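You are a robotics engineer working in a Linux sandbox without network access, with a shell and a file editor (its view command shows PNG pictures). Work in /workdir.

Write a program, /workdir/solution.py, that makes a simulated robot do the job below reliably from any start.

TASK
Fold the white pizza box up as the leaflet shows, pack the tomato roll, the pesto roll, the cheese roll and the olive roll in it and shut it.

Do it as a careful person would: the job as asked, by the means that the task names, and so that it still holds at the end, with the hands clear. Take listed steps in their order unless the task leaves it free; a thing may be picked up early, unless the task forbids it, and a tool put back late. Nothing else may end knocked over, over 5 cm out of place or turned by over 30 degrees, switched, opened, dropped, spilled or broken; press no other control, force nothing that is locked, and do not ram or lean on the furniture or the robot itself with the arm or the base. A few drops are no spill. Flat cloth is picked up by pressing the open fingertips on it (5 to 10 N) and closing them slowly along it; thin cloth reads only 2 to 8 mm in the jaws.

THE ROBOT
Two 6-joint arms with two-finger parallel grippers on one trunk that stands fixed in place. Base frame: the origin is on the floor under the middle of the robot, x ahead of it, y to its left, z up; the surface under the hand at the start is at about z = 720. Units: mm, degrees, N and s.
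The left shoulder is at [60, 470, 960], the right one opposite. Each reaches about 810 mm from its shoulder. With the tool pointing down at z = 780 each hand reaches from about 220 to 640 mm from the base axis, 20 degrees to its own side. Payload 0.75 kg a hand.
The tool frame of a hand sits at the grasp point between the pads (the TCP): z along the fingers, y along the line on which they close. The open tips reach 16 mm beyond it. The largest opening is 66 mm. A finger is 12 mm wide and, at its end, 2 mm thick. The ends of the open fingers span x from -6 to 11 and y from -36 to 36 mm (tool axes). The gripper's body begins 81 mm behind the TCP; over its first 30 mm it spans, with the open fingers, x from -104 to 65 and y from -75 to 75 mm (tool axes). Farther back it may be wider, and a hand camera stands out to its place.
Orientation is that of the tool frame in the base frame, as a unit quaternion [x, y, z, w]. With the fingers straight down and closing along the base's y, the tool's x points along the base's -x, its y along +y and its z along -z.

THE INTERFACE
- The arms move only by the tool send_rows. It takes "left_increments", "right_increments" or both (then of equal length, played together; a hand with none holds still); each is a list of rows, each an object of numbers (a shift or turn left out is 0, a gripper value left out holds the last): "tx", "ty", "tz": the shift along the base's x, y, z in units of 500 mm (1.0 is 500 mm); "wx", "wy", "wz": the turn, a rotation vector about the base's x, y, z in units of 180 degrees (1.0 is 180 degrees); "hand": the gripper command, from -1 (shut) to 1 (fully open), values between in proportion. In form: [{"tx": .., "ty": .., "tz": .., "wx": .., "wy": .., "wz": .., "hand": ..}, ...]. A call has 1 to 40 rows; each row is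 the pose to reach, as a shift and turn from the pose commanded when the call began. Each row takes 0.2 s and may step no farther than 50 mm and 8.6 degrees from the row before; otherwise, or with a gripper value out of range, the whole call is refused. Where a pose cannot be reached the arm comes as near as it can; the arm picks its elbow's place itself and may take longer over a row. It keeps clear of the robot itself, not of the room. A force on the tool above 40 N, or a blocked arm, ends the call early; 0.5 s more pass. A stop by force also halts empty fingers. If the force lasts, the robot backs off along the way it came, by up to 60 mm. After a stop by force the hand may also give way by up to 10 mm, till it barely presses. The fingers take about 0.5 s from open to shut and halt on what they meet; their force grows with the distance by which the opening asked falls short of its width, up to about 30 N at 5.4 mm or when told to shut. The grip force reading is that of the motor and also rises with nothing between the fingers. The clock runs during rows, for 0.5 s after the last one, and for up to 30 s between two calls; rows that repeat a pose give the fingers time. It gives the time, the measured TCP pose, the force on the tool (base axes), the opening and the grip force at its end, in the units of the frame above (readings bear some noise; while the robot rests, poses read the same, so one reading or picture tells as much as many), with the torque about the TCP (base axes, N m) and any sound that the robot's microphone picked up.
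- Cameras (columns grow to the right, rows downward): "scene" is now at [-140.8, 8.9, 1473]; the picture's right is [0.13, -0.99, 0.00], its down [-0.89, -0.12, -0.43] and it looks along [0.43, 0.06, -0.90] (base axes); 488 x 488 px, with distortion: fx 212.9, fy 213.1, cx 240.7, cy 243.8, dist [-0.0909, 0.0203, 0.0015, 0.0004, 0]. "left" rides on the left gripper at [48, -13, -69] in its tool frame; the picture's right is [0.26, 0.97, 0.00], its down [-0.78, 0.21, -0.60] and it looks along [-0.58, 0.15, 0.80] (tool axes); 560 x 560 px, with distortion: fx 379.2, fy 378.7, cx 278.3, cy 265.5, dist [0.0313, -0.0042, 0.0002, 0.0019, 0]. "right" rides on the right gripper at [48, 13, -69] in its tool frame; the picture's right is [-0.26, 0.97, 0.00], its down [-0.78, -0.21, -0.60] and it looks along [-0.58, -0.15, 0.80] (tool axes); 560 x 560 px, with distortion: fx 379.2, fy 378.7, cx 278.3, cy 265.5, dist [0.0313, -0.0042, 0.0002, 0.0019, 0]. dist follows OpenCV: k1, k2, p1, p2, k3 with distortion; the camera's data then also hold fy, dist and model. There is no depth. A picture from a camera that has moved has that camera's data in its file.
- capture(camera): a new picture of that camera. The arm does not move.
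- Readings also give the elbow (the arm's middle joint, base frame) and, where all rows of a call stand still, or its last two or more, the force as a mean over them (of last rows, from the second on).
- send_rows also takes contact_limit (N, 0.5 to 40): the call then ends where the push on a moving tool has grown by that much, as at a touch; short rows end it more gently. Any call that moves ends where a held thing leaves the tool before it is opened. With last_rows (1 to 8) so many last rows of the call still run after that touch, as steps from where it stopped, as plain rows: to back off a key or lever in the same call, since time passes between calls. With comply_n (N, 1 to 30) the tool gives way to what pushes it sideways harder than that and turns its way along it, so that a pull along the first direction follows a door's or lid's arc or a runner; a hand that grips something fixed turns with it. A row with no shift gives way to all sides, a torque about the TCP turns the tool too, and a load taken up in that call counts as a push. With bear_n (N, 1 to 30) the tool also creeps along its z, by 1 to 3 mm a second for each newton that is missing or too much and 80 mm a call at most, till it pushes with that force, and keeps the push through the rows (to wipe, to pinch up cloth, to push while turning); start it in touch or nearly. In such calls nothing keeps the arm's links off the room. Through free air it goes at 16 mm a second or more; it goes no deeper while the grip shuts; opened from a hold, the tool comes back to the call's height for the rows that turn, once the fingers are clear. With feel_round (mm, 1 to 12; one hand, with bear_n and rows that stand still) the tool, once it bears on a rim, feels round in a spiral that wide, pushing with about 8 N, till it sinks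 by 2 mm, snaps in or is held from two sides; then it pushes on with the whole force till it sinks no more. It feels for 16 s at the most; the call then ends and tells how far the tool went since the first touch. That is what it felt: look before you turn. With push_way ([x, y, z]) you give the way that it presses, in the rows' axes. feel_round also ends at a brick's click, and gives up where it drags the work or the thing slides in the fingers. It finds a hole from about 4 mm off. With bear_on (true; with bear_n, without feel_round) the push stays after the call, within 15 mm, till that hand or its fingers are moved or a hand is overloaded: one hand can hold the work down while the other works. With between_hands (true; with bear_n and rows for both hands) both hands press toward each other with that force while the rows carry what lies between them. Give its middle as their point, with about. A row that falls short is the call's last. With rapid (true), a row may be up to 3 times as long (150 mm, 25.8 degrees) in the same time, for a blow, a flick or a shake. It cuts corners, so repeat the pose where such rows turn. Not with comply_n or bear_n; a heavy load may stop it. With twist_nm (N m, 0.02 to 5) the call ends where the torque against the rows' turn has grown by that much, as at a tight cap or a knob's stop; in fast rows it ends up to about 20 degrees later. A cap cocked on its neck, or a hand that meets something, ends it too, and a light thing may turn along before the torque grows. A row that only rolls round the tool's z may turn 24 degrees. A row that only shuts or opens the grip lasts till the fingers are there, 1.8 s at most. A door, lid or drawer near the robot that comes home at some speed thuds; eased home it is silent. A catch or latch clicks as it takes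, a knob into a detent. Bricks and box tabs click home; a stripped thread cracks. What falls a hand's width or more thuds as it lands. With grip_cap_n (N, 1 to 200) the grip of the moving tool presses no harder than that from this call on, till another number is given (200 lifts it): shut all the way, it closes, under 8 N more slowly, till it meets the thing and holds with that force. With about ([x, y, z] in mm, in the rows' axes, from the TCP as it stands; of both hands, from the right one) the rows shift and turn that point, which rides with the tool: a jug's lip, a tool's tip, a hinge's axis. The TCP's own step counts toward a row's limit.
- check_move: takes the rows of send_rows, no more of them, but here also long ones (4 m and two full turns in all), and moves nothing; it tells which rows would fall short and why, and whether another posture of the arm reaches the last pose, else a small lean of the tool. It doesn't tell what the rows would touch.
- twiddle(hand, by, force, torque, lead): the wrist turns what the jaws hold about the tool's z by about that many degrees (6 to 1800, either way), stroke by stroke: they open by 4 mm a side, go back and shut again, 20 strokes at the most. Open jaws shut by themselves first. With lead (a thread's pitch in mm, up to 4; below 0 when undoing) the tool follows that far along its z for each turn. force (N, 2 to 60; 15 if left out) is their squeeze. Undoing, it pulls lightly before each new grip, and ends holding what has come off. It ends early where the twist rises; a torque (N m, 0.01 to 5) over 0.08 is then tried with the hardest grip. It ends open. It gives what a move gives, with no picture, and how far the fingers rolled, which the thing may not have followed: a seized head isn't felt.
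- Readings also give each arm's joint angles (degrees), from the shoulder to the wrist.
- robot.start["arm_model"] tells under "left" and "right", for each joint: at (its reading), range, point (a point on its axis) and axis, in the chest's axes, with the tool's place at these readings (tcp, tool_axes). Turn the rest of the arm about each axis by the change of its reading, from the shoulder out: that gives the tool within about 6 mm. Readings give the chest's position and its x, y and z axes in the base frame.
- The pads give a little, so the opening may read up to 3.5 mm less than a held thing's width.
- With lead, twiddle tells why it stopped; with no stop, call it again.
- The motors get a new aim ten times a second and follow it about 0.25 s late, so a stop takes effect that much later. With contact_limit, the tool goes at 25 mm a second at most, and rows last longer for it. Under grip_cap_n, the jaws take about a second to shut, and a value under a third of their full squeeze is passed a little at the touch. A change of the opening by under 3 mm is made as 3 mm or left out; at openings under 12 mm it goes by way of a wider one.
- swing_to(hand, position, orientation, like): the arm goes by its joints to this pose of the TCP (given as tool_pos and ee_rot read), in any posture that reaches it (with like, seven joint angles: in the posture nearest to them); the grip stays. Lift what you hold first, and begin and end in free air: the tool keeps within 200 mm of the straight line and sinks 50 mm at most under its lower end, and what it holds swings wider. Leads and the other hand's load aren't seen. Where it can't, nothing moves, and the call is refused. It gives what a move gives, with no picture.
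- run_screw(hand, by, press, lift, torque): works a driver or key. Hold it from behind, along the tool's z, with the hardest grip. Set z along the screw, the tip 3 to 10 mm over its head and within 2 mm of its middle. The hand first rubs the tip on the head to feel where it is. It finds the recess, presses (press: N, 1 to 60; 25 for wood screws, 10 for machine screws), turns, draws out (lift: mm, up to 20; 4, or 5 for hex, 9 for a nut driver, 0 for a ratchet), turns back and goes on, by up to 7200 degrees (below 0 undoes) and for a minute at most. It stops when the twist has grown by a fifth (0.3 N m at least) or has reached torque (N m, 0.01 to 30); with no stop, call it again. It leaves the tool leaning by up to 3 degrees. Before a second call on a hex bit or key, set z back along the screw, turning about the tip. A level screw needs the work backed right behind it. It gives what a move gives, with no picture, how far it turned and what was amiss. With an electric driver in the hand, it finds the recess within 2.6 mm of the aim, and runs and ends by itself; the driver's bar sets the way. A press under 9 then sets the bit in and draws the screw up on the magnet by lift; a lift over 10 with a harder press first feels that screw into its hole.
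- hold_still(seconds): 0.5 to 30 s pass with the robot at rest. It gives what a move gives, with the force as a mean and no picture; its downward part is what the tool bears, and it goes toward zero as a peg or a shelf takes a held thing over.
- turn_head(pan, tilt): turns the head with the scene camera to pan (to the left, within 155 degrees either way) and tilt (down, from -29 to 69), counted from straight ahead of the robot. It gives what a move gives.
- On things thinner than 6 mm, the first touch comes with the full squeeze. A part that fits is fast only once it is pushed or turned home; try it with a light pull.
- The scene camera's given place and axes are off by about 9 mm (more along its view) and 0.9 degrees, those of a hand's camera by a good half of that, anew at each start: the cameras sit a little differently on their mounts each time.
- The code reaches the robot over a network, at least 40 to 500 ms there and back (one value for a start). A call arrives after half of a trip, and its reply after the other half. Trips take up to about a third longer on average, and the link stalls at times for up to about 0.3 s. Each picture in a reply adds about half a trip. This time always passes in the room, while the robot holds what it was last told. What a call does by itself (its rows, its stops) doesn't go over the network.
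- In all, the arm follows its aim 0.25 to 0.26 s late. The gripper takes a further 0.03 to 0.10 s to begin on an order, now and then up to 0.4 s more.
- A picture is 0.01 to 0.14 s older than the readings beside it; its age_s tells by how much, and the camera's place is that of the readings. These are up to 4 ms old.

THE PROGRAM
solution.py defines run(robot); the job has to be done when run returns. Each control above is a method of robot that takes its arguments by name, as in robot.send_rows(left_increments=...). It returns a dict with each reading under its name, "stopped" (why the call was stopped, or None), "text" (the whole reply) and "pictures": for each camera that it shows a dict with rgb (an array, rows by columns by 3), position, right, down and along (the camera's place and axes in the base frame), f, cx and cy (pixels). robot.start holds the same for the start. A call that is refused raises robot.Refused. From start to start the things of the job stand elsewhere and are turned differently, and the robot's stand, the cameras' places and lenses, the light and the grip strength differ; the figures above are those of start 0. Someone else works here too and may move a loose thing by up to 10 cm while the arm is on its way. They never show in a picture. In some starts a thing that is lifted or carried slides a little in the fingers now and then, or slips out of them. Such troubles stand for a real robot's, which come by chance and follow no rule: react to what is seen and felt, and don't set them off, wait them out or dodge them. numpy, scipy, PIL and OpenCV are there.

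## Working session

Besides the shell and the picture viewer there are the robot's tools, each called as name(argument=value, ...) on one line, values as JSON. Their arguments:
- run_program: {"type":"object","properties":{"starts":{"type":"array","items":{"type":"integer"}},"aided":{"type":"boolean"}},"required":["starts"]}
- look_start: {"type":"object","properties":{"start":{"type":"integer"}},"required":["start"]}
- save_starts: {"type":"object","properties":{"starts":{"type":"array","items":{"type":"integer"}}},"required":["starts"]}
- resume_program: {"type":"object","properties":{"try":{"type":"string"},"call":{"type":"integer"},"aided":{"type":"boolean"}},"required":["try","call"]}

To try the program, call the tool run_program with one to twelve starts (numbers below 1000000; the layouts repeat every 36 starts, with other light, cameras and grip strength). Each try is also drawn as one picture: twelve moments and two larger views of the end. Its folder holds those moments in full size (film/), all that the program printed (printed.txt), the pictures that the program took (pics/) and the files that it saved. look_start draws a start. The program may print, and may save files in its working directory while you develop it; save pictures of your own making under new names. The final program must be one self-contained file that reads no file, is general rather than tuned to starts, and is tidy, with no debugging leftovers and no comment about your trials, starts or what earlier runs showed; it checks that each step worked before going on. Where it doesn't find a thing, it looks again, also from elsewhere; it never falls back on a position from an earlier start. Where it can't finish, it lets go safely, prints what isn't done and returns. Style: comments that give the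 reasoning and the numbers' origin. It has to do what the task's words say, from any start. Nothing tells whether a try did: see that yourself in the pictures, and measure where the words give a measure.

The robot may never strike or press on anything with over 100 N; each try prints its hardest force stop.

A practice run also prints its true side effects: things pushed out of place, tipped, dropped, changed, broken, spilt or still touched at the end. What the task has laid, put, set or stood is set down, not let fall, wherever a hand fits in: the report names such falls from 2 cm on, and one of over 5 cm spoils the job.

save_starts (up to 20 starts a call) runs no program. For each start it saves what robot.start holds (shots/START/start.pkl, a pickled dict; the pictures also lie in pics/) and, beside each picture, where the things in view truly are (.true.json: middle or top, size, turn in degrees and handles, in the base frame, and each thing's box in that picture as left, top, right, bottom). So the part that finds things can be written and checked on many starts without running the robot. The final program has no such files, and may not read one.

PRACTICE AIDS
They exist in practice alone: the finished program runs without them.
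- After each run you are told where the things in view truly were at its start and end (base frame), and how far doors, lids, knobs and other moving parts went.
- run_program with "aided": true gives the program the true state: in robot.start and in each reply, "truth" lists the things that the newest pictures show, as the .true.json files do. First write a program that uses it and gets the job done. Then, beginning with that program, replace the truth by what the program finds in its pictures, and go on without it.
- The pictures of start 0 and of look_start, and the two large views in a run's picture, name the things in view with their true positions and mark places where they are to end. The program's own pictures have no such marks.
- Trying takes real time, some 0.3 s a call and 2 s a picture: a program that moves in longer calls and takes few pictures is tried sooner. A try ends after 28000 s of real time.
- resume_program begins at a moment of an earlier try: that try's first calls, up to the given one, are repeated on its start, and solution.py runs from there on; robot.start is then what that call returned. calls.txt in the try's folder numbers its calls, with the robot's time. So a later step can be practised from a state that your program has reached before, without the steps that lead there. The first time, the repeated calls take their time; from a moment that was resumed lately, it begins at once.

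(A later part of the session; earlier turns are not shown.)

```bash
cd /workdir && cat dev/new.py
```

```text
def jaw(O,E,o,t,e,z,g,tip):
    """Hand over a crease: tilted inward by t, with its inner (-1), middle (0) or outer (1) tip at e outside the crease and z over the table."""
    s,v,lean=o
    return at(O+E@[e,v,z],E@ry(-t)@rx(lean)@rz(-90*s)@DOWN,TIP+[0,tip*s*g/2,0])
def ray(a): return np.array([np.cos(np.radians(a)),np.sin(np.radians(a))])
def slant(a,pose,up):
    """The pose from which shoulder and elbow both turn downward to reach this one."""
    p,R=pose; q=ik(a.h,p,R)
    if q is None: return pose
    _,_,ax,pts=frames(a.h,q); d=np.cross(ax[1],pts[3]-pts[1])+np.cross(ax[2],pts[3]-pts[2])
    return p+d*up/d[2],R
def land(rig,a,pose,opening,force):
    p,R=slant(a,pose,24); rig.travel(a,(p+[0,0,45],R),opening=opening); rig.go(a,(p,R),mm=15,free=True,grip_cap_n=200)
    rig.go(a,slant(a,pose,7),mm=8,free=True); rig.go(a,pose,mm=4); return rig.go(a,pose,push=(0,0,-force),rest=1)
def nip(rig,a,O,E,W,phi,note=print,spots=(0,),top=42,cap=10,force=13,bias=2.5,D=7,stops=(20,),dwell=2):
    edge=W*ray(phi)[0]+1.5*ray(phi)[1]; held=edge+D; g=min(66,held+7.5)
    first=lambda o:jaw(O,E,o,0,-D,CARD,g,-1)
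    o=choose(a,[(s,v,0) for s in (1,-1) for v in spots],lambda o:[slant(a,first(o),24),first(o)]+[jaw(O,E,o,t,-D,CARD,held,-1) for t in np.linspace(0,top,8)],lambda o:spots.index(o[1]))
    def tip(which): p,R=a.pose(); return (p+R@(TIP+[0,which*o[0]*a.gap/2,0])-O)@E
    down=np.array([0,0,-force]); press=down+E@[-bias,0,0]
    land(rig,a,first(o),g,force); note('land'); e,_,zi=tip(-1)
    rig.go(a,jaw(O,E,o,-6,e+g-.3,0,g,1),push=down,deg=3,rest=1); zo=tip(1)[2]; note('rock')
    t=float(np.clip(-np.degrees((zi-zo)/g),-4.5,-1))+.6
    rig.go(a,jaw(O,E,o,t,e,CARD,g,-1),push=down,deg=3); rig.go(a,jaw(O,E,o,t,e,CARD,held,-1),opening=held-8,grip_cap_n=cap,push=press,rest=3); note(f'close{t:.1f}')
    e=tip(-1)[0]; held=a.gap
    for t1 in (*stops,top):
        rig.play({a:[jaw(O,E,o,k,e,CARD,held,-1)+(held-9,press) for k in np.linspace(t,t1,int((t1-t)/3.5)+2)[1:]]}); t=t1; note(f't{t}')
    rig.robot.hold_still(seconds=dwell); held=a.gap; wide=min(66,held+12)
    rig.play({a:[jaw(O,E,o,top,e,CARD,g,-1)+(g,press*k) for g,k in zip(np.linspace(held,wide,5)[1:],(.5,.2,0,0))]},grip_cap_n=200)
    p,R=a.goal; rig.go(a,(p+[0,0,8],R),(p+[0,0,70],R),mm=12,free=True); note('done')
def wrap(rig,a,O,E,W,phi,goal,note=print,spots=(0,),t0=-15,cap=9):
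    hinge=np.array([0,CARD/2]); h=min(18,((hinge+W*ray(phi))[1]-1.5-4.5)/np.cos(np.radians(t0))); r=W-h
    def roll(o,f):
        m=np.radians(90+t0-f); g=h*np.tan(m)+CARD/np.cos(m)
        return jaw(O,E,o,t0,*(hinge+W*ray(f)+1.5*ray(f-90)-h*ray(90+t0)),g,1),g
    swing=lambda o,t:jaw(O,E,o,t,*(hinge+r*ray(90+t)),0,0)
    iron=lambda o,f,t,g:jaw(O,E,o,t,*(hinge+r*ray(f)+1.5*ray(f-90)),g,1)
    o=choose(a,[(s,v,0) for s in (1,-1) for v in spots],lambda o:[roll(o,phi)[0]]+[swing(o,t) for t in np.linspace(t0,42,6)]+[iron(o,goal,20,24)],lambda o:spots.index(o[1]))
    (p,R),g=roll(o,phi); print(f'h{h:.0f} g{g:.0f}',end=' ')
    rig.travel(a,(p+[0,0,65],R),opening=min(66,g+15)); rig.go(a,(p,R),mm=12,free=True,grip_cap_n=200); note('set')
    rig.go(a,a.goal,opening=0,grip_cap_n=cap,rest=4); note('close')
    mid=(phi+90+t0)/2
    for f0,f1 in ((phi,mid),(mid,90+t0)): rig.go(a,*[roll(o,f)[0] for f in np.linspace(f0,f1,6)[1:]]); note('roll')
    rig.go(a,*[swing(o,t) for t in np.linspace(t0,42,12)],grip_cap_n=200); note('swing')
    rows=[iron(o,132,42,g)+(g,np.zeros(3)) for g in np.linspace(3,24,8)[1:]]
    rig.play({a:rows}); note('open')
    rig.go(a,*[iron(o,132+(goal-132)*k,42-22*k,24) for k in np.linspace(0,1,7)[1:]],rest=1); note('iron')
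    rig.go(a,*[iron(o,goal+(100-goal)*k,20-20*k,24) for k in np.linspace(0,1,7)[1:]],iron(o,80,0,24)); rise(rig,a,60); note('done')

def sweep_way(W,phi,goal,t0=-6,t1=-8,step=5):
    """(flap angle, tilt, e, z, gap) of the outer fingertip."""
    out=[]; r=W-13
    for f in np.r_[np.arange(phi,goal,step),goal]:
        e,z=(W*ray(f)[0]+1.5*ray(f)[1],min(max(W*ray(f)[1]-14,4),r+1.5)) if f<=90 else (np.array([0,1.5])+r*ray(f)+1.5*ray(f-90))
        out.append((f,np.interp(f,[90,160],[t0,t1]),e,z,np.interp(f,[30,90],[56,40])))
    return out
def sweep(rig,a,O,E,W,phi,goal,options,note=print,shove=2,t0=-6,dwell=10):
    way=sweep_way(W,phi,goal,t0,t0-2); pose=lambda o,t,e,z,g:jaw(O,E,o,t,e,z+6*abs(ray(o[2])[1]),g,1)
    o=choose(a,options,lambda o:[pose(o,*w[1:]) for w in way[::4]+way[-1:]],lambda o:options.index(o)); print(o)
    _,t,e,z,g=way[0]
    rig.travel(a,pose(o,t,e+8,80,g),opening=g); rig.go(a,pose(o,t,e+8,z,g),mm=15,free=True,grip_cap_n=200); note('hover')
    force=lambda f:E@np.insert(-np.interp(f,[40,60],[shove,0])*ray(f)+np.interp(f,[phi,phi+25,100,140],[0,2,3,6])*ray(f+90),1,0)
    rig.go(a,pose(o,t,e,z,g),push=force(phi),mm=4); note('edge')
    for lo,hi in ((phi,45),(45,70),(70,100),(100,140),(140,goal)):
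        if hi>max(lo,phi+5): rig.play({a:[pose(o,t,e,z,g)+(g,force(f)) for f,t,e,z,g in way if lo<f<=hi]}); note(f'f{hi}')
    rig.robot.hold_still(seconds=dwell); note('dwell')
    back=[w for w in way[::-2] if w[0]>110]
    rig.play({a:[pose(o,t,e,z,g)+(g,force(f)*(f-110)/(goal-110)) for f,t,e,z,g in back]}); note('back'); f,t,e,z,g=back[-1]
    rig.go(a,pose(o,t,14,z+6,g),pose(o,t,14,z+70,g),mm=12,free=True); note('done')
def grip_down(rig,a,p,lean,force=14,opening=66):
    pose=lambda l:at(p+[0,0,6*ray(l)[1]],rz(heading(a,p))@ry(-l)@DOWN)
    land(rig,a,pose(choose(a,range(0,43,3),lambda l:[pose(l),slant(a,pose(l),24)],lambda l:abs(l-lean)/2)),opening,force)
def lift_hook(rig,a,box,bent,note=print,top=42):
    def pose(o,al):
        s,lean=o; hinge=np.array([-94,1.5])+58*ray(180-al); up=bent+al-4-al*.25
        return at(place(box,[0,*(hinge+24*ray(180-up))]),rz(box[2])@rx(90-up)@ry(-lean)@rz(90-90*s)@DOWN)
    o=choose(a,[(s,l) for s in (1,-1) for l in (0,10,20,30)],lambda o:[pose(o,al) for al in (0,top)],lambda o:o[1]/3); p,R=pose(o,0)
    rig.travel(a,(p-R[:,2]*60,R),opening=40); rig.go(a,(p,R),mm=15,free=True); rig.go(a,(p,R),opening=0,rest=2,grip_cap_n=200); note('grip')
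    rig.go(a,*[pose(o,al) for al in np.linspace(0,top,8)[1:]],push=(0,0,2),rest=12); note('up')
    rig.go(a,*[pose(o,al) for al in np.linspace(top,20,4)[1:]]); rig.go(a,a.goal,opening=30,rest=1); p,R=a.goal; rig.go(a,(p-R[:,2]*50,R),mm=15); note('done')
def push_ear(rig,a,box,su,sv,goal,note=print,r=38,z=22):
    def row(o,f):
        s,lean,tilt=o; e=-r*ray(f)[1]-1.5; g=max(0,np.interp(f,[25,75,110,140],[e,14,14,1.5])-e)
        R=rz(box[2])@ry(-su*tilt)@rx(lean)@rz(-90*s*su)@DOWN
        return at(place(box,[su*(99+e),sv*(90.7+r*ray(f)[0]),z]),R,TIP-[0,s*g/2,0])+(g,np.zeros(3))
    e0=lambda o:row(o,-32); F=np.r_[np.arange(-32,goal,9),goal]
    o=choose(a,[(s,l*SG[a.h],t) for s in (1,-1) for l in (0,10,20,30,38) for t in (0,8)],lambda o:[row(o,f)[:2] for f in F[::-2]],lambda o:abs(o[1])/3+o[2]); print(o,end=' ')
    p,R=e0(o)[:2]; rig.travel(a,(p+[0,0,60],R),opening=0); rig.go(a,(p,R),mm=15,free=True,grip_cap_n=200)
    for lo,hi in ((-32,20),(20,60),(60,100),(100,135),(135,goal)): rig.play({a:[row(o,f) for f in F if lo<f<=hi]}); note(f'f{hi}')
    rig.play({a:[row(o,f) for f in (140,120,100,85,70,60)]}); rise(rig,a,60); note('done')
def front(rig,a,box,note=print,stop=89):
    face=lambda al,r:np.array([-94,1.5])+r*ray(180-al)+1.5*ray(270-al)
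    W=[(np.array([-180.,5]),50,66,(0,0)),(np.array([-140.,5]),50,66,(0,0))]
    W+=[(face(al,np.interp(al,[20,stop],[44,30])),50,66,np.interp(al,[20,45,stop],[0,2,4])*ray(90-al)) for al in (20,32,45,58,70,80,stop)]
    for beta,om,d,z in ((-4,3,31,30),(12,5,30,29),(28,8,29,28),(45,12,28,27),(60,30,27,26),(72,50,26,25),(82,70,25,25)):
        I=np.array([-94,52.6])+6.9*ray(90-om)+d*ray(-beta)+1.5*ray(90-beta); O=face(stop,z); w=I-O
        W.append((O,max(0,np.degrees(np.arctan2(w[1],w[0]))),np.hypot(*w),(1,-4)))
    def poses(o):
        s,side=o; return [at(place(box,[0,O[0],O[1]+6*ray(side)[1]*0]),rz(box[2])@rx(lean)@ry(-side*max(0,1-lean/46))@rz(90-90*s)@DOWN,TIP-[0,s*g/2,0]) for O,lean,g,f in W]
    o=choose(a,[(s,l) for s in (1,-1) for l in (0,10,20)],poses,lambda o:abs(o[1])/3); P=poses(o); print(o)
    rig.travel(a,(P[0][0]+[0,0,70],P[0][1]),opening=66); rig.go(a,P[0],mm=15,free=True,grip_cap_n=200)
    for i in range(1,len(W)):
        sub=line(P[i-1],P[i],7,5); f=rz(box[2])@[0,*W[i][3]]
        rig.play({a:[q+(W[i-1][2]+(W[i][2]-W[i-1][2])*(j+1)/len(sub),f) for j,q in enumerate(sub)]}); note(f'w{i}')
    R=P[-1][1]; rig.go(a,at(place(box,[0,-90.5,25]),R),opening=0,rest=3); note('shut')
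    rig.go(a,a.goal,push=(0,0,-10),rest=2); note('down')
    rig.go(a,a.goal,opening=30,rest=2); note('open'); rise(rig,a,50); note('done')
def roll_front(rig,a,box,bent,note=print):
    """Waypoints: tag, inner tip (v,z), lean, gap, push (v,z), dwell."""
    edge=chain(0,0,bent,49.5); under=min(edge[1]-3,9); W=[]
    def press(al,wt,iw,d,lean,g,f,tag=None,dwell=0): W.append((tag,chain(al,wt,iw,d),lean,g,f*ray(90-al-wt-iw),dwell))
    def pinch(wt,iw,d,z,f,tag=None):
        I=chain(90,wt,iw,d); w=I-[-95.5,z]; W.append((tag,I,np.degrees(np.arctan2(w[1],w[0])),np.hypot(*w),np.array(f),0))
    W+=[(None,edge-[12,under],40,0,np.zeros(2),0),('under',edge-[-4,under],40,0,np.zeros(2),0)]
    for al,k in ((8,1),(16,1),(25,.9),(35,.7),(45,.4)): W.append((f'a{al}' if al in(16,45) else None,chain(al,6,bent+10,47)-[0,under*k],40,0,ray(90-al),0))
    press(58,6,bent+10,36,40,0,1); press(72,6,bent+8,24,40,5,1.5,'a72'); press(82,5,bent+4,14,40,10,2); press(89,5,bent+3,10,40,15,3,'a89')
    press(90,25,bent+12,10,40,20,6,'t25'); press(90,50,bent+12,10,40,25,6,'t50'); press(90,70,bent+10,10,40,30,7); press(90,88,bent,10,40,34,10,'t88',4)
    pinch(90,25,16,27,(1,-5)); pinch(94,35,24,25,(1,-4),'i35'); pinch(95,46,32,21,(0,-3)); pinch(95,54,40,14,(0,-3),'i54'); W.append(('low',np.array([-65.,6]),0,30.5,np.array([0,-2]),0))
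    def poses(o):
        s,side=o; return [at(place(box,[0,*I]),rz(box[2])@rx(lean)@ry(-side*max(0,1-lean/46))@rz(90-90*s)@DOWN,TIP+[0,s*g/2,0]) for _,I,lean,g,_,_ in W]
    o=choose(a,[(s,l) for s in (1,-1) for l in (0,10,20)],poses,lambda o:abs(o[1])/3); P=poses(o); print(o,[(round(w[2]),round(w[3])) for w in W[-6:]])
    rig.travel(a,(P[0][0]+[0,0,70],P[0][1]),opening=0); rig.go(a,P[0],mm=15,free=True,grip_cap_n=200); rows=[]
    for i in range(1,len(W)):
        sub=line(P[i-1],P[i],6,5); f=rz(box[2])@[0,*W[i][4]]
        rows+=[q+(W[i-1][3]+(W[i][3]-W[i-1][3])*(j+1)/len(sub),f) for j,q in enumerate(sub)]
        if W[i][0]:
            rig.play({a:rows}); rows=[]
            if W[i][5]: rig.robot.hold_still(seconds=W[i][5])
            note(W[i][0])
    R=P[-1][1]
    for g,z in ((26,6),(20,6.5),(14,7),(8,8)):
        rig.go(a,at(place(box,[0,-95.5+max(g,10)/2,z]),R),opening=g if g>8 else 0,rest=2); note(f'g{g}')
def lid_frame(box,bw,lid):
    """Origin on the lid's crease; y along the lid, z out of its inner face."""
    return place(box,[0,*(np.array([94,1.5])+51*ray(180-(180-bw))*[1,1])]),rz(box[2])@rx(bw+lid)
def lid_point(bw,lid,s,flap=0,d=0):
    """(v,z) of a point on the outer face of the lid, or d along its flap."""
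    D=lambda t:np.array([np.cos(np.radians(t)),np.sin(np.radians(t))]); t=bw+lid+(flap if d else 0)
    return np.array([94,1.5])+51*D(bw)+s*D(bw+lid)+d*D(t)+1.5*D(t-90)
def lift_lid(rig,a,box,bent,note=print):
    edge=lid_point(0,0,178,bent,41.5); under=min(edge[1]-3,9)
    W=[(None,edge+[12,-under],40),('under',edge+[-5,-under],40)]
    for bw,k,d in ((4,1,38),(10,1,38),(18,1,38),(28,.8,38),(38,.5,38),(48,.2,34),(58,0,26),(68,0,14),(78,0,1),(86,0,1),(92,0,1)):
        W.append((f'b{bw}' if bw in(10,38,68,92) else None,lid_point(bw,min(bw,8),178,bent+2,d)-[0,under*k],np.interp(bw,[10,50],[40,55])))
    def poses(s): return [at(place(box,[0,*I]),rz(box[2])@rx(-lean)@rz(90-90*s)@DOWN) for _,I,lean in W]
    P=poses(choose(a,(1,-1),poses)); rig.travel(a,(P[0][0]+[0,0,70],P[0][1]),opening=0); rig.go(a,P[0],mm=15,free=True,grip_cap_n=200); todo=[]
    for w,p in zip(W[1:],P[1:]):
        todo.append(p)
        if w[0]: rig.go(a,*todo,mm=12 if w[0]!='under' else 5); todo=[]; note(w[0])
    rig.robot.hold_still(seconds=6); p,R=a.goal
    rig.go(a,(p+rz(box[2])@[0,60,10],R),(p+rz(box[2])@[0,130,5],R),(p+rz(box[2])@[0,170,5],R),mm=15); note('done')
def lid_axes(box,bw,lid):
    """Middle of the lid's crease and axes with y along the lid and z out of its inner face."""
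    return place(box,[0,*(np.array([94,1.5])+51*ray(bw))]),rz(box[2])@rx(bw+lid)
def bend(rig,a,O,E,r,y,t0,goal,aims,note=print,dwell=6,rest=None,gap=44,back=60,way=None):
    """Take a flap by its faces r from its crease and turn it about the crease."""
    def pose(o,t):
        s,aim=o; C=E@ry(-t); return at(O+C@[r,y,0],C@rz(aim)@np.array([[0,0,-1],[-s,0,0],[0,s,0.]]))
    away=lambda P:(P[0]+back*(-P[1][:,2] if way is None else way),P[1]); rest=min(88,.6*goal) if rest is None else rest
    o=choose(a,[(s,aim) for s in (1,-1) for aim in aims],lambda o:[away(pose(o,t0))]+[pose(o,t) for t in np.linspace(t0,goal,12)]+[away(pose(o,rest))],lambda o:3*aims.index(o[1])); print(o,end=' ')
    arc=lambda t0,t1:[pose(o,t) for t in np.linspace(t0,t1,int(abs(t1-t0)/6)+2)[1:]]
    P=pose(o,t0); rig.travel(a,away(P),opening=gap); rig.go(a,P,mm=15,free=True); note('at'); rig.go(a,P,opening=0,rest=2,grip_cap_n=200); note('grip')
    rig.go(a,*arc(t0,goal),rest=1); note('top'); rig.robot.hold_still(seconds=dwell); note('dwell')
    rig.go(a,*arc(goal,rest)); rig.go(a,a.goal,opening=24,rest=1); rig.go(a,away(a.goal),mm=15,free=True); note('done')
def roll_pose(p,yaw,lean):
    """Hand round a roll whose underside's middle is at p."""
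    R=rz(yaw)@ry(-lean)@DOWN; z=3.5+6*ray(lean)[1]
    return at(p+[0,0,12]+R[:,2]*(12-z)/ray(lean)[0],R)
def finger_points(P,gap):
    p,R=P; return np.array([p+R@[4.3+sx*(6+d*.07),s*(gap/2+k*(2+d*.26)),16-d] for d in range(0,80,8) for s in (1,-1) for sx in (1,-1) for k in (0,1)])
def pack(rig,a,src,box,uv,note=print):
    dst=place(box,[*uv,CARD])
    def room(P):
        X=(finger_points(P,62)-place(box,[0,0,0]))@rz(box[2]); X=X[X[:,2]<58]
        return min(97.5-abs(X[:,0]).max(),X[:,1].min()+85.6,89-X[:,1].max())
    dyaw,lean=choose(a,[(k,l) for k in range(-40,41,10) for l in range(0,36,5)],lambda o:[roll_pose(dst+[0,0,z],heading(a,dst)+o[0],o[1]) for z in (0,70)],lambda o:o[1]/3+abs(o[0])/10+5*max(0,10-room(roll_pose(dst,heading(a,dst)+o[0],o[1]))))
    put=roll_pose(dst+[0,0,1],heading(a,dst)+dyaw,lean); up=lambda P,z:(P[0]+[0,0,z],P[1]); taking=lambda k:roll_pose(src,heading(a,src)+k,lean)
    take=taking(choose(a,range(-70,71,10),lambda k:[taking(k)]+line(up(taking(k),58),up(put,66),40,15),lambda k:abs(k)/10)); print((dyaw,lean,round(room(put))),end=' ')
    rig.travel(a,up(take,65),opening=66); rig.go(a,up(take,24),mm=15,free=True,grip_cap_n=3.5); rig.go(a,take,mm=8,free=True); note('at')
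    rig.go(a,take,opening=0,rest=6,grip_cap_n=3.5); note('grip'); rig.go(a,up(take,58),mm=15,free=True); note('lifted')
    rig.go(a,up(put,66),mm=25,free=True); rig.go(a,up(put,12),mm=15,free=True); rig.go(a,put,mm=4,rest=1); note('down')
    rig.go(a,put,opening=62,rest=2); rig.go(a,up(put,70),mm=15,free=True); note('done')
def hold_top(rig,a,box,lean=35):
    land(rig,a,min((at(place(box,[0,-90.5,54]),rz(box[2])@rx(lean)@rz(k)@DOWN) for k in (90,-90)),key=lambda P:strain(a,[P,slant(a,P,24)])),40,8)
def shut(rig,L,R,box,bw,note=print):
    lid=lambda th,s:lid_point(min(th,90),max(th-90,0),s)
    W=[(None,lid(bw,166)+25*ray(bw-90)+[25,0],50,0),('under',lid(bw,166)+8*ray(bw-90),50,0)]
    W+=[(tag,lid(th,s),lean,g) for tag,th,s,lean,g in ((None,bw+8,166,50,0),(None,52,166,50,0),('t62',62,160,50,0),(None,72,150,50,0),(None,84,135,50,0),('t96',96,118,50,0),(None,108,95,50,20),('t120',120,72,48,40),(None,132,56,45,58),(None,144,50,42,62),('t155',155,50,38,62))]
    def brace(th):
        I=lid(th,50); w=np.array([95.5,35])-I; return None,I,np.degrees(np.arctan2(-w[1],w[0])),np.hypot(*w)
    def left(s,w): _,I,lean,g=w; return at(place(box,[0,*I]),rz(box[2])@rx(-lean)@rz(90-90*s)@DOWN,TIP-[0,s*g/2,0])
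    s=choose(L,(1,-1),lambda s:[left(s,w) for w in W+[brace(180)]]); P=left(s,W[0]); rig.travel(L,(P[0]+rz(box[2])@[0,30,130],P[1]),opening=0); rig.go(L,(P[0]+rz(box[2])@[0,30,10],P[1]),P,mm=15,free=True,grip_cap_n=200); rows=[]
    for w0,w1 in zip(W[:-1],W[1:]):
        sub=line(left(s,w0),left(s,w1),10,5); rows+=[q+(w0[3]+(w1[3]-w0[3])*(j+1)/len(sub),np.zeros(3)) for j,q in enumerate(sub)]
        if w1[0]: rig.play({L:rows}); rows=[]; note(w1[0])
    M=R.goal[1]; horn=lambda v,z:at(place(box,[0,v,z]),M)
    rig.go(R,horn(-92,64),horn(-125,80),mm=10); row=lambda th:left(s,brace(th))+(brace(th)[3],np.zeros(3))
    rig.play({L:[row(th) for th in (157,159,161,161)]}); note('t161')
    def flap(th,f,z):
        A,B=(lid_point(90,th-90,178,f,d) for d in (1,40)); return A[0]+(B[0]-A[0])*(z-A[1])/(B[1]-A[1])
    rig.go(R,horn(flap(161,101,82),82),mm=5,rest=1); note('horn')
    for way in (((163,76),(165,70),(167,65)),((169,63),(171,63))):
        rig.play({L:[row(th) for th,z in way],R:[horn(flap(th,99,z),z)+(R.open,np.zeros(3)) for th,z in way]}); note(f't{way[-1][0]}')
    rig.go(R,horn(-110,70),mm=8); rig.play({L:[row(th) for th in (173,175,177,179,180)]}); note('t180')
    rig.go(R,horn(-110,85),horn(-72,75),mm=12); rig.go(R,horn(-72,55),mm=4); rig.go(R,horn(-72,54),push=(0,0,-8),rest=2); note('press')
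    rig.robot.hold_still(seconds=10); note('dwell'); rise(rig,L,70); note('left off'); rise(rig,R,70); note('free'); rig.robot.hold_still(seconds=10); note('later')
def take_front(rig,a,box,spots):
    """Pinch the double front wall, in a way that can carry the box to all these spots."""
    pose=lambda b,o:at(place(b,[0,-90.5,34]),rz(b[2])@ry(-o[1])@rz(90-90*o[0])@DOWN)
    o=choose(a,[(s,l) for s in (1,-1) for l in (0,10,20,30)],lambda o:[pose(b,o) for b in [box]+spots],lambda o:o[1]/5); p,R=pose(box,o)
    rig.travel(a,(p+[0,0,70],R),opening=44); rig.go(a,(p,R),mm=15,free=True,grip_cap_n=200); rig.go(a,(p,R),opening=0,rest=2)
    a.wall=o
def carry(rig,a,b):
    o=a.wall; rig.go(a,at(place(b,[0,-90.5,33.5]),rz(b[2])@ry(-o[1])@rz(90-90*o[0])@DOWN),mm=12,deg=4,rest=1)
def let_go(rig,a,gap=30): rig.go(a,a.goal,opening=gap,rest=1); rise(rig,a,70)
```

```bash
cd /workdir && cat dev/fold.py dev/pipe.py dev/harness.py
```

```text
CAP,BIAS=8,3
def frame(pose,uv,out): return place(pose,[*uv,0]),rz(pose[2]+out)
def best_side(a,poses_of):
    def cost(s):
        q=ik(a.h,*poses_of(s)[0]); worst=0
        if q is None: return 999
        for P in poses_of(s):
            q=ik(a.h,*P,q)
            if q is None: return 999
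            worst=max(worst,abs(q[5]))
        return worst
    return min((1,-1),key=cost)
def drag(rig,a,pose,new,uv=(0,0)):
    R=min((rz(pose[2]+k)@DOWN for k in (0,90,180,270)),key=lambda R:abs(ik(a.h,*at(place(pose,[*uv,3]),R))[5]))
    p=place(pose,[*uv,3]); rig.travel(a,at(p+[0,0,80],R),opening=66); rig.go(a,at(p+[0,0,10],R),mm=15,free=True); rig.go(a,at(p,R),mm=3,push=(0,0,-4))
    R=rz(new[2]-pose[2])@R; p=place(new,[*uv,3])
    rig.go(a,at(p,R),mm=10,deg=3,push=(0,0,-4)); a.goal=a.pose(); rig.go(a,(a.goal[0]+[0,0,80],a.goal[1]),mm=12)
def stroke(rig,a,O,E,W,phi,goal,note=print,spots=(0,),top=42):
    """One stroke of one hand on a flap: O on its crease, E's x points outward, W its width, phi its angle now."""
    edge=W*np.cos(np.radians(phi))+1.5*np.sin(np.radians(phi)); flat=phi<6
    D=2.5 if flat else min(61-edge,(W*np.sin(np.radians(goal-90-top))+1.5)/np.cos(np.radians(top))); g=W+D if flat else min(66,D+max(edge,0)+10)
    def pose(t,e,z,g,tip=-1,o=None):
        s,v=o or pick; return at(O+E@[e,v,z],E@ry(-t)@rz(-90*s)@DOWN,TIP+[0,tip*s*g/2,0])
    pick=choose(a,[(s,v) for s in (1,-1) for v in spots],lambda o:[pose(-8,-D,75,g,o=o)]+[pose(t,-D,CARD,g,o=o) for t in range(-8,top+1,10)],lambda o:spots.index(o[1]))
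    def anchor():
        p,R=a.pose(); return ((p+R@(TIP+[0,-pick[0]*a.gap/2,0])-O)@E)[0]
    press=E@[-BIAS,0,-13]; t0=-np.degrees(CARD/g) if flat else 0
    if flat:
        rig.travel(a,pose(-8,W+8,75,g,1),opening=g); rig.go(a,pose(-8,W+8,9,g,1),mm=15,free=True,grip_cap_n=200)
        rig.go(a,pose(-8,W+8,0,g,1),pose(-8,W-4,0,g,1),mm=3,push=(0,0,-4)); rig.go(a,pose(t0,W-4,0,g,1),deg=2,push=(0,0,-6))
    else:
        rig.travel(a,pose(0,-D,75,g),opening=g); rig.go(a,pose(0,-D,12,g),mm=15,free=True,grip_cap_n=200); rig.go(a,pose(0,-D,CARD,g),mm=3,push=(0,0,-6))
    e=anchor(); rig.go(a,pose(t0,e,CARD,g),push=press); note(f'set e{e:.0f}')
    rig.go(a,a.goal,opening=0,grip_cap_n=CAP,push=press,rest=3 if flat else 6); note(f'close e{anchor():.0f}'); t=t0
    for t1 in (12,27,top):
        e=anchor(); g=a.gap
        rig.go(a,*[pose(k,e,CARD,g) for k in np.linspace(t,t1,7)[1:]],push=press); t=t1; note(f't{t:.0f} e{anchor():.0f}')
    for i in range(4):
        if abs(g-a.gap)<2: break
        g=a.gap; rig.go(a,pose(t,anchor(),CARD,g),push=press,rest=2); note(f'more e{anchor():.0f}')
    e=anchor(); g=a.gap; wide=min(66,max(g+12,D+W*.8+8))
    rows=[pose(t*(1-k),e,CARD,w)+(w,press*.3) for k in np.linspace(0,1,9)[1:] for w in [g+(wide-g)*min(1,2*k)]]
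    rig.play({a:rows+[pose(0,e,z,wide)+(wide,np.zeros(3)) for z in (10,22,40,60,75)]},grip_cap_n=200); note('done')
def strain(a,poses):
    """How awkward the poses are for the arm; infinite where it cannot take them."""
    q=None; worst=0
    for P in poses:
        q=ik(a.h,*P,q)
        if q is None or q[2]<32 or q[1]>66 or not -100<q[4]<121 or max(abs(q[3]),abs(q[5]))>168: return np.inf
        room=clearance(*((q,a.other.q) if a.h=='left' else (a.other.q,q)))
        c,r=balls(a.h,q); room=min(room,(np.hypot(np.maximum(c[:,0]-185,0),np.maximum(c[:,2]-833,0))-r).min()-16)
        if room<0: return np.inf
        worst=max(worst,max(0,25-room)*2+max(0,50-q[2])+max(0,30-abs(q[4]))+max(0,abs(q[5])-90)/5+max(0,abs(q[3])-90)/5)
    return worst
def choose(a,options,poses_of,cost=lambda o:0):
    best=min(options,key=lambda o:strain(a,poses_of(o))+cost(o))
    if strain(a,poses_of(best))==np.inf: raise RuntimeError('out of reach')
    return best
def heading(a,p): return np.degrees(np.arctan2(*(np.asarray(p)-SH[a.h])[1::-1]))
def hold(rig,a,p,lean=30,force=8,opening=50):
    pose=lambda l:rz(heading(a,p))@ry(-l)@DOWN
    R=pose(choose(a,range(0,41,5),lambda l:[at(p,pose(l)),at(p+[0,0,90],pose(l))],lambda l:abs(l-lean)/2))
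    rig.travel(a,at(p+[0,0,90],R),opening=opening); rig.go(a,at(p+[0,0,10],R),mm=20,free=True); rig.go(a,at(p,R),mm=3,push=(0,0,-force))
def rise(rig,a,dz=90,opening=None):
    p,R=a.pose(); a.goal=(p,a.goal[1]); rig.go(a,(p+[0,0,dz],a.goal[1]),mm=15,opening=opening,free=True)
def fold_ear(rig,a,box,su,sv,goal,note=print,r=42,z=28,t0=-10):
    S=rz(box[2])@ry(su*1); O=place(box,[su*99,sv*90.7,1.5])
    def pose(t,o):
        E=S@rz(su*sv*t); return at(O+E@[0,sv*r,z],E@rx(sv*o[1])@rz(90*o[0])@DOWN)
    s=choose(a,[(s,l) for s in (1,-1) for l in (-20,-10,0,10,20)],lambda s:[pose(t,s) for t in np.linspace(t0,goal,12)],lambda o:abs(o[1])/2); print(s,end=' ')
    p,R=pose(t0,s); rig.travel(a,(p+[0,0,60],R),opening=40); rig.go(a,(p,R),mm=15,free=True); rig.go(a,(p,R),opening=0,rest=2,grip_cap_n=200); note('grip')
    arc=lambda t0,t1:[pose(t,s) for t in np.linspace(t0,t1,int(abs(t1-t0)/6)+2)[1:]]
    rig.go(a,*arc(t0,goal),rest=1); note('top'); rig.robot.hold_still(seconds=6); note('dwell')
    rig.go(a,*arc(goal,88)); rig.go(a,a.goal,opening=20,rest=1); rise(rig,a,70); note('done')
def shift(rig,a,box,new,su):
    """Slide the box by a raised side."""
    def pose(b,o): s,v,lean=o; return at(place(b,[su*101,v,28]),rz(b[2])@ry(su*4)@rx(lean)@rz(90*s)@DOWN)
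    o=choose(a,[(s,v,l) for s in (1,-1) for v in (-60,0,60) for l in (-30,-15,0,15,30)],lambda o:[pose(box+(new-box)*k,o) for k in (0,.5,1)],lambda o:abs(o[2])+abs(o[1])/20)
    p,R=pose(box,o); rig.travel(a,(p+[0,0,70],R),opening=44); rig.go(a,(p,R),mm=15,free=True); rig.go(a,(p,R),opening=0,rest=2,grip_cap_n=200)
    rig.go(a,pose(new,o),mm=15,deg=4,rest=1); rig.go(a,a.goal,opening=30,rest=1); rise(rig,a,70)
def park(rig,a): rig.travel(a,(SH[a.h]+rz(SG[a.h]*10)@[330,0,-30],rz(SG[a.h]*10)@DOWN))
def chain(al,wt,iw,d):
    D=lambda t:np.array([-np.cos(np.radians(t)),np.sin(np.radians(t))])
    return np.array([-94,1.5])+51.1*D(al)+6.9*D(al+wt)+d*D(al+wt+iw)+1.5*D(al+wt+iw-90)
def fold_front(rig,a,box,bent,note=print):
    edge=chain(0,bent,0,49.5); under=min(edge[1]-2,14)
    W=[(edge-[12,under],35,0),(edge-[-2,under],35,0)]
    W+=[(chain(al,bent+3,0,47)-[0,under],35,0) for al in (8,16,25,35,45)]
    W+=[(chain(al,wt,0,d),lean,g) for al,wt,d,lean,g in ((58,20,38,38,20),(72,20,36,42,36),(85,22,33,45,48),(90,45,30,45,50))]
    for wt,iw,d,z in ((68,0,29,38),(88,0,28,33),(92,20,27,31),(92,40,26,30),(92,58,25,29),(91,75,24,28),(90,90,24,28.6)):
        A=chain(90,wt,iw,d); d=A-[-95.5,z]; W.append((A,np.degrees(np.arctan2(d[1],d[0])),np.hypot(*d)))
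    def poses(o):
        s,u,side=o; return [at(place(box,[u,*A]),rz(box[2])@rx(lean)@ry(side)@rz(90-90*s)@DOWN,TIP+[0,s*g/2,0]) for A,lean,g in W]
    o=choose(a,[(s,u,l) for s in (1,-1) for u in (0,-20) for l in (0,-10,-20)],poses,lambda o:abs(o[2])+abs(o[1])/5); P=poses(o); print(o)
    rig.travel(a,(P[0][0]+[0,0,70],P[0][1]),opening=0); rig.go(a,(P[0][0]+[0,0,6],P[0][1]),mm=15,free=True); rig.go(a,P[0],mm=3)
    for i in range(1,len(W)):
        sub=line(P[i-1],P[i],6,4); f=rz(box[2])@[0,2,0]
        rig.play({a:[q+(W[i-1][2]+(W[i][2]-W[i-1][2])*(j+1)/len(sub),f) for j,q in enumerate(sub)]},grip_cap_n=200); note(f'w{i}')
    rig.go(a,a.goal,opening=0,push=f,rest=3); note('shut')
    rig.go(a,a.goal,opening=40,rest=2); note('open'); rise(rig,a,70)
quiet=lambda t:0
def st_far(spy,rig,L,R):
    O,E=frame(tbox(spy),(99,0),0); sweep(rig,L,O,E,51.2,spy.deg('right side'),152,[(s,v,0) for v in (-20,10) for s in (1,-1)],quiet,dwell=14)
    rise(rig,R,60); park(rig,R); shift(rig,L,tbox(spy),np.array([445,230,0]),1)
def st_near(spy,rig,L,R):
    part='left side'
    for i in range(4):
        O,E=frame(tbox(spy),(-99,0),180); phi=spy.T[part]['now']
        if phi>13: break
        tr=tracer(spy,L,part,O,E); nip(rig,L,O,E,51.2,phi,lambda t:t in ('t42','done') and tr(t),(0,-30),force=13,stops=(20,))
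    grip_down(rig,R,place(tbox(spy),[0,-135,3]),35,10); O,E=frame(tbox(spy),(-99,0),180); tr=tracer(spy,L,part,O,E)
    sweep(rig,L,O,E,51.2,phi,152,[(s,v,0) for v in (10,-20) for s in (1,-1)],lambda t:t in ('f152','dwell') and tr(t),dwell=14)
    rise(rig,R,60); park(rig,R); shift(rig,L,tbox(spy),np.array([412,258,0.]),-1)
def st_ears(spy,rig,L,R):
    for su,u in ((-1,70),(1,-55)):
        grip_down(rig,R,place(tbox(spy),[u,-175,3]),35,10,30)
        for sv in (-1,1):
            S='LR'[su>0]; tell=teller(spy,L,S+'S',S+'FB'[sv>0]+'E'); fold_ear(rig,L,tbox(spy),su,sv,158,lambda t:t[0] in 'td' and tell(t))
        rise(rig,R,60)
    park(rig,R)
def st_nip(spy,rig,L,R):
    part='inner wall'
    for i in range(4):
        O,E=frame(tbox(spy),(0,-152),-90); phi=spy.T[part]['now']
        if phi>13: break
        tr=tracer(spy,L,part,O,E); nip(rig,L,O,E,49.5,phi,lambda t:t in ('t36','done') and tr(t),(0,-15),force=13,stops=(20,),top=36,D=3.5)
    shift(rig,L,tbox(spy),np.array([420,78,0.]),-1); grip_down(rig,L,place(tbox(spy),[0,65,3]),35,10)
def st_hook(spy,rig,L,R):
    tell=teller(spy,R,'FW','WT','IW','LS','LFE'); O,E=frame(tbox(spy),(0,-152),-90)
    sweep(rig,R,O,E,49.5,spy.deg('inner wall'),150,[(s,0,l) for l in (0,10) for s in (1,-1)],lambda t:t[0]=='d' and tell(t),shove=4,dwell=5)
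    lift_hook(rig,R,tbox(spy),max(60,spy.deg('inner wall')+spy.deg('wall top')),tell)
def stages(robot,run,n,*steps):
    spy,rig,b=restore(robot,run,n); L=rig.arms['left']; R=rig.arms['right']
    try:
        for f in steps: f(spy,rig,L,R); print('==',f.__name__,spy.state()); checkpoint(b,rig)
    finally: dump(spy)
def st_front(spy,rig,L,R):
    tell=teller(spy,R,'FW','WT','IW','LS','LFE'); front(rig,R,tbox(spy),lambda t:t not in ('w1','w2','w3','w4','w5') and tell(t)); spy.capture(camera='right')
def tips(spy,a,b):
    def note(tag):
        p,R=a.pose(); T=sorted([((p+R@(TIP+[0,s*a.gap/2,0])-place(b,[0,0,0]))@rz(b[2]))[1:].round().tolist() for s in (-1,1)])
        print(spy.n,tag,f"g{a.gap:.0f} S{spy.last[a.h+'_grasp_force']:.0f}",T,a.force.round(),*[f"{SHORT[k]}{spy.deg(k):.0f}" for k in ('front wall','wall top','inner wall','left side','left front ear')],spy.T['']['centre'][1])
    return note
def st_roll(spy,rig,L,R): b=tbox(spy); roll_front(rig,R,b,14,tips(spy,R,b)); spy.capture(camera='right')
def st_press(spy,rig,L,R):
    b=tbox(spy); note=tips(spy,R,b)
    rig.go(R,R.goal,opening=18,rest=3); note('open'); spy.hold_still(seconds=3); note('wait'); rise(rig,R,70); note('up'); spy.capture(camera='right')
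    P=at(place(b,[0,-91,56]),rz(b[2]+90)@DOWN); P=min((at(place(b,[0,-91,56]),rz(b[2]+k)@DOWN) for k in (90,-90)),key=lambda P:strain(R,[P]))
    rig.travel(R,(P[0]+[0,0,25],P[1]),opening=60); rig.go(R,(P[0]+[0,0,6],P[1]),mm=8,free=True); rig.go(R,P,mm=3); note('touch')
    for f in (5,10,15,20): rig.go(R,(P[0]-[0,0,2],P[1]),push=(0,0,-f),rest=2); note(f'press{f}')
    rise(rig,R,50); note('free'); spy.capture(camera='right')
def st_press2(spy,rig,L,R):
    b=tbox(spy); note=tips(spy,R,b)
    for v in (-89,-85):
        P=min((at(place(b,[0,v,56]),rz(b[2]+k)@DOWN) for k in (90,-90)),key=lambda P:strain(R,[P]))
        land(rig,R,P,60,4); note('touch')
        for f in (10,18): rig.go(R,(P[0]-[0,0,2],P[1]),push=(0,0,-f),rest=2); note(f'press{f}')
        spy.capture(camera='right'); spy.hold_still(seconds=5); note('dwell')
        rise(rig,R,50); note('free'); spy.capture(camera='right')
def st_ease(spy,rig,L,R):
    b=tbox(spy); t=tips(spy,R,b)
    def note(tag): t(tag); print('    ',spy.deg('front wall'),spy.deg('wall top'),spy.deg('inner wall'))
    for cap in (10,6,4,2.5,1.5): rig.go(R,R.goal,grip_cap_n=cap,rest=5); note(f'cap{cap}')
    p,M=R.goal
    for cap in (200,5):
        rig.go(R,(p,M),grip_cap_n=cap,rest=3); c=p+M@TIP
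        for lean in (-3,-6,0): rig.go(R,at(c,rx(lean)@M),push=(0,0,-4),rest=2); note(f'cap{cap} lean{lean}')
    rig.go(R,R.goal,opening=18,rest=3,grip_cap_n=200); note('open'); rise(rig,R,70); note('up'); spy.capture(camera='right')
def lidnote(spy,a):
    def note(tag): print(spy.n,tag,f"g{a.gap:.0f}",(a.pose()[0]-a.goal[0]).round(),spy.state()[4:].replace('.0',''))
    return note
def st_seat(spy,rig,L,R):
    b=tbox(spy); note=tips(spy,R,b)
    P=min((at(place(b,[0,-87,55]),rz(b[2]+k)@DOWN) for k in (90,-90)),key=lambda P:strain(R,[P]))
    land(rig,R,P,60,4); note('touch')
    for f in (10,18): rig.go(R,(P[0]-[0,0,2],P[1]),push=(0,0,-f),rest=2); note(f'press{f}')
    rise(rig,R,50); note('free'); rise(rig,L,70); park(rig,R)
def st_flapnip(spy,rig,L,R):
    part='lid flap'; spy.capture(camera='left')
    for i in range(2):
        O,E=frame(tbox(spy),(0,323),90); phi=spy.deg(part)
        if phi>11: break
        tr=tracer(spy,L,part,O,E); nip(rig,L,O,E,41.5,phi,lambda t:t=='done' and tr(t),(0,-15),top=36)
    take_front(rig,R,tbox(spy),[np.array([x,20,0]) for x in (385,460)]); slide(spy,rig,R,420,40)
def st_lift(spy,rig,L,R): lift_lid(rig,L,tbox(spy),spy.deg('lid flap'),quiet); spy.assume('back wall',34)
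def few(spy,a,*keys):
    def note(tag): print(spy.n,tag,f"g{a.gap:.0f}",(a.pose()[0]-a.goal[0]).round(),*[f"{k}{spy.deg(LONG[k]):.0f}{'' if LONG[k] in spy.now else '?'}" for k in keys],spy.T['']['centre'][:2])
    return note
LONG={v:k for k,v in SHORT.items()}
def slide(spy,rig,a,x,y=20):
    b=np.array([x,y,0.]); fake(b); carry(rig,a,b); spy.capture(camera='scene'); print('slid',tbox(spy))
def st_wings(spy,rig,L,R):
    spy.assume('back wall',34)
    for su,x in ((1,385),(-1,460)):
        slide(spy,rig,R,x); O,M=lid_axes(tbox(spy),back_angle(spy),spy.deg('lid'))
        bend(rig,L,O+M@[su*94.3,0,0],M@rz(90-90*su),33,su*140,0,164,[su*k for k in (60,65)],only(few(spy,L,'BW','LID','LF','LW','RW'),'dwell','done'),back=75,way=M[:,1])
        spy.capture(camera='left')
    slide(spy,rig,R,420,12)
def st_flap(spy,rig,L,R):
    O,M=lid_axes(tbox(spy),back_angle(spy),spy.deg('lid'))
    bend(rig,L,O+M@[0,178,0],M@rz(90),16,0,spy.deg('lid flap'),130,[0,15,-15,30,-30],only(few(spy,L,'BW','LID','LF','LW','RW'),'dwell','done'),back=50); spy.capture(camera='left'); spy.capture(camera='scene')
ROLLS=('tomato roll','pesto roll','cheese roll','olive roll')
def st_pack(spy,rig,L,R):
    park(rig,L); let_go(rig,R); spy.capture(camera='scene'); b=tbox(spy); print(b)
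    for name,uv in zip(ROLLS,((40,38),(-40,38),(40,-32),(-40,-32))):
        def note(tag): print(f"{tag} g{R.gap:.0f} S{spy.last['right_grasp_force']:.1f}",(R.pose()[0]-R.goal[0]).round() if tag in('at','down') else '',spy.T[name]['centre'] if tag=='done' else '',end='\n' if tag=='done' else ' ')
        pack(rig,R,np.array(spy.T[name]['centre'])+[-7,.5,-10],b,uv,note)
    spy.capture(camera='right')
def st_shut(spy,rig,L,R):
    b=tbox(spy); hold_top(rig,R,b); shut(rig,L,R,b,back_angle(spy),few(spy,L,'BW','LID','LF','LW','RW')); park(rig,L); park(rig,R); spy.capture(camera='scene')
def only(note,*tags): return lambda t:t in tags and note(t)
import pickle,os,sys
np.set_printoptions(precision=1,suppress=True,linewidth=200)
SHORT={'left side':'LS','right side':'RS','left front ear':'LFE','right front ear':'RFE','left back ear':'LBE','right back ear':'RBE','front wall':'FW','wall top':'WT','inner wall':'IW','back wall':'BW','lid':'LID','left lid wing':'LW','right lid wing':'RW','lid flap':'LF'}
class Spy:
    def __init__(s,robot,n=0):
        s.r=robot; s.start=robot.start; s.Refused=robot.Refused; s.n=n; s.log=[]; s.T={}; s.note(robot.start)
    def note(s,r):
        s.last=r
        if 'truth' in r:
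            t=r['truth']; t=t['things'] if isinstance(t,dict) else t
            s.now={x['name'].replace('white pizza box','').strip():x for x in t}; s.T.update(s.now)
    def __getattr__(s,k):
        f=getattr(s.r,k)
        def g(**kw):
            r=f(**kw); s.n+=1; s.note(r); s.log.append((s.n,k,kw if k!='send_rows' else None,r))
            snd=[l for l in r['text'].split('\n') if any(w in l.lower() for w in ('sound','click','thud','heard'))]
            if snd: print('  ',s.n,snd)
            return r
        return g
    def deg(s,k): return s.pretend[k] if k in s.__dict__.get('pretend',{}) else s.T[k]['now'] if k in s.T else 0
    def assume(s,k,v):
        if os.getcwd()=='/tmp/dry': s.__dict__.setdefault('pretend',{})[k]=v
    def box(s):
        t=s.T['']; c=np.array(t['centre']); yaw=t['yaw']
        return np.array([c[0],c[1],720.]),rz(yaw)
    def state(s):
        n=getattr(s,'now',{}); b=n.get('')
        return (f"box {b['centre']} y{b['yaw']:.0f} t{b['tilt']} " if b else '')+' '.join(f"{SHORT.get(k,k)}{t['now']:.0f}" for k,t in n.items() if 'now' in t and abs(t['now'])>.5)
def show(rig,a,tag=''):
    p,R=a.pose(); print(rig.robot.n,tag,'err',p-a.goal[0],'F',a.force,'gap',a.gap,'|',rig.robot.state())
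def checkpoint(obj,rig):
    r=rig.robot; pickle.dump(({h:{k:v for k,v in a.__dict__.items() if k!='other'} for h,a in rig.arms.items()},obj),open(f"ck_{r.n}.pkl","wb")); print("checkpoint",r.n)
def dump(spy): pickle.dump(spy.log,open('log.pkl','wb'))
def restore(robot,run,n):
    import glob
    spy=Spy(robot,n); A,obj=pickle.load(open(glob.glob(f'/workdir/runs/{run}*')[0]+f'/ck_{n}.pkl','rb'))
    rig=Rig.__new__(Rig); rig.robot=spy; rig.arms={}
    for h in A: rig.arms[h]=Arm.__new__(Arm); rig.arms[h].__dict__=A[h]
    [a.fresh() for a in rig.arms.values() if not hasattr(a,'doubt')]; rig.pair(); return spy,rig,obj
PARTS={'':(0,0),'lid':(0,234),'back wall':(0,119.5),'front wall':(0,-119.5),'inner wall':(0,-176.7)}
def tbox(spy,shift=(-7,.5)):
    n=spy.now; b=n.get('') or spy.T['']; yaw=b['yaw']
    far=[k for k in ('lid','inner wall') if k in n and abs(n[k]['centre'][2]-721.5)<2]
    if far:
        d=(np.array(n[far[0]]['centre'])-b['centre'])*np.sign(PARTS[far[0]][1]); yaw=np.degrees(np.arctan2(-d[0],d[1]))
    return np.array([b['centre'][0]+shift[0],b['centre'][1]+shift[1],yaw])
def noter(spy,a,part):
    def note(tag):
        t=spy.T.get(part); print(f"{spy.n}{tag}[g{a.gap:.0f} {t['now'] if t else -1:.0f}°]",end='\n' if tag in ('back','done') else ' ')
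    return note
def flap(rig,a,part,uv,out,W,rest,goal,spots=(0,),n=6):
    spy=rig.robot
    for i in range(n):
        if part not in spy.now: spy.capture(camera=a.h)
        phi=spy.T[part]['now']; b=tbox(spy)
        if phi>rest: break
        print(b,end=' '); stroke(rig,a,*frame(b,uv,out),W,phi,goal,noter(spy,a,part),spots)
def teller(spy,a,*keys):
    def note(tag): print(spy.n,tag,'g',a.gap,'e',a.pose()[0]-a.goal[0],spy.state()[4:].replace('.0','') if not keys else ' '.join(w for w in spy.state().split()[4:] if w.rstrip('-0123456789') in keys))
    return note
if os.getcwd()=='/tmp/dry':
    _shift,_tbox,FAKE=shift,tbox,[]
    def shift(rig,a,box,new,*k): _shift(rig,a,box,new,*k); FAKE.append(new)
    def tbox(spy): return FAKE[-1] if FAKE else _tbox(spy)
def tracer(spy,a,part,O,E,text=False):
    def note(tag,r=None):
        t=spy.T.get(part); p,R=a.pose(); T=sorted([((p+R@(TIP+[0,s*a.gap/2,0])-O)@E).round(1).tolist() for s in (-1,1)])[1]
        print(f"{spy.n} {tag} {t['now'] if t else -1:.0f}° g{a.gap:.1f} S{spy.last[a.h+'_grasp_force']:.0f} {T} F{(a.force@E).round()} {spy.T['']['centre'][:2]}",[l for l in r['text'].split('\n') if not l.startswith(('left','right','chest','head','clock','stops'))] if r and text else '')
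    return note
if os.getcwd()=='/tmp/dry':
    _drag=drag
    def drag(rig,a,box,new,*k): _drag(rig,a,box,new,*k); FAKE.append(new)
def fake(b):
    if os.getcwd()=='/tmp/dry': FAKE.append(b)
def back_angle(spy):
    if 'back wall' in spy.now or 'lid' not in spy.now or 'pretend' in spy.__dict__: return spy.deg('back wall')
    z=spy.T['lid']['centre'][2]-721.5; l=spy.deg('lid'); k=np.arange(0,90,.25)
    return k[abs(51*np.sin(np.radians(k))+89*np.sin(np.radians(k+l))-z).argmin()]
```

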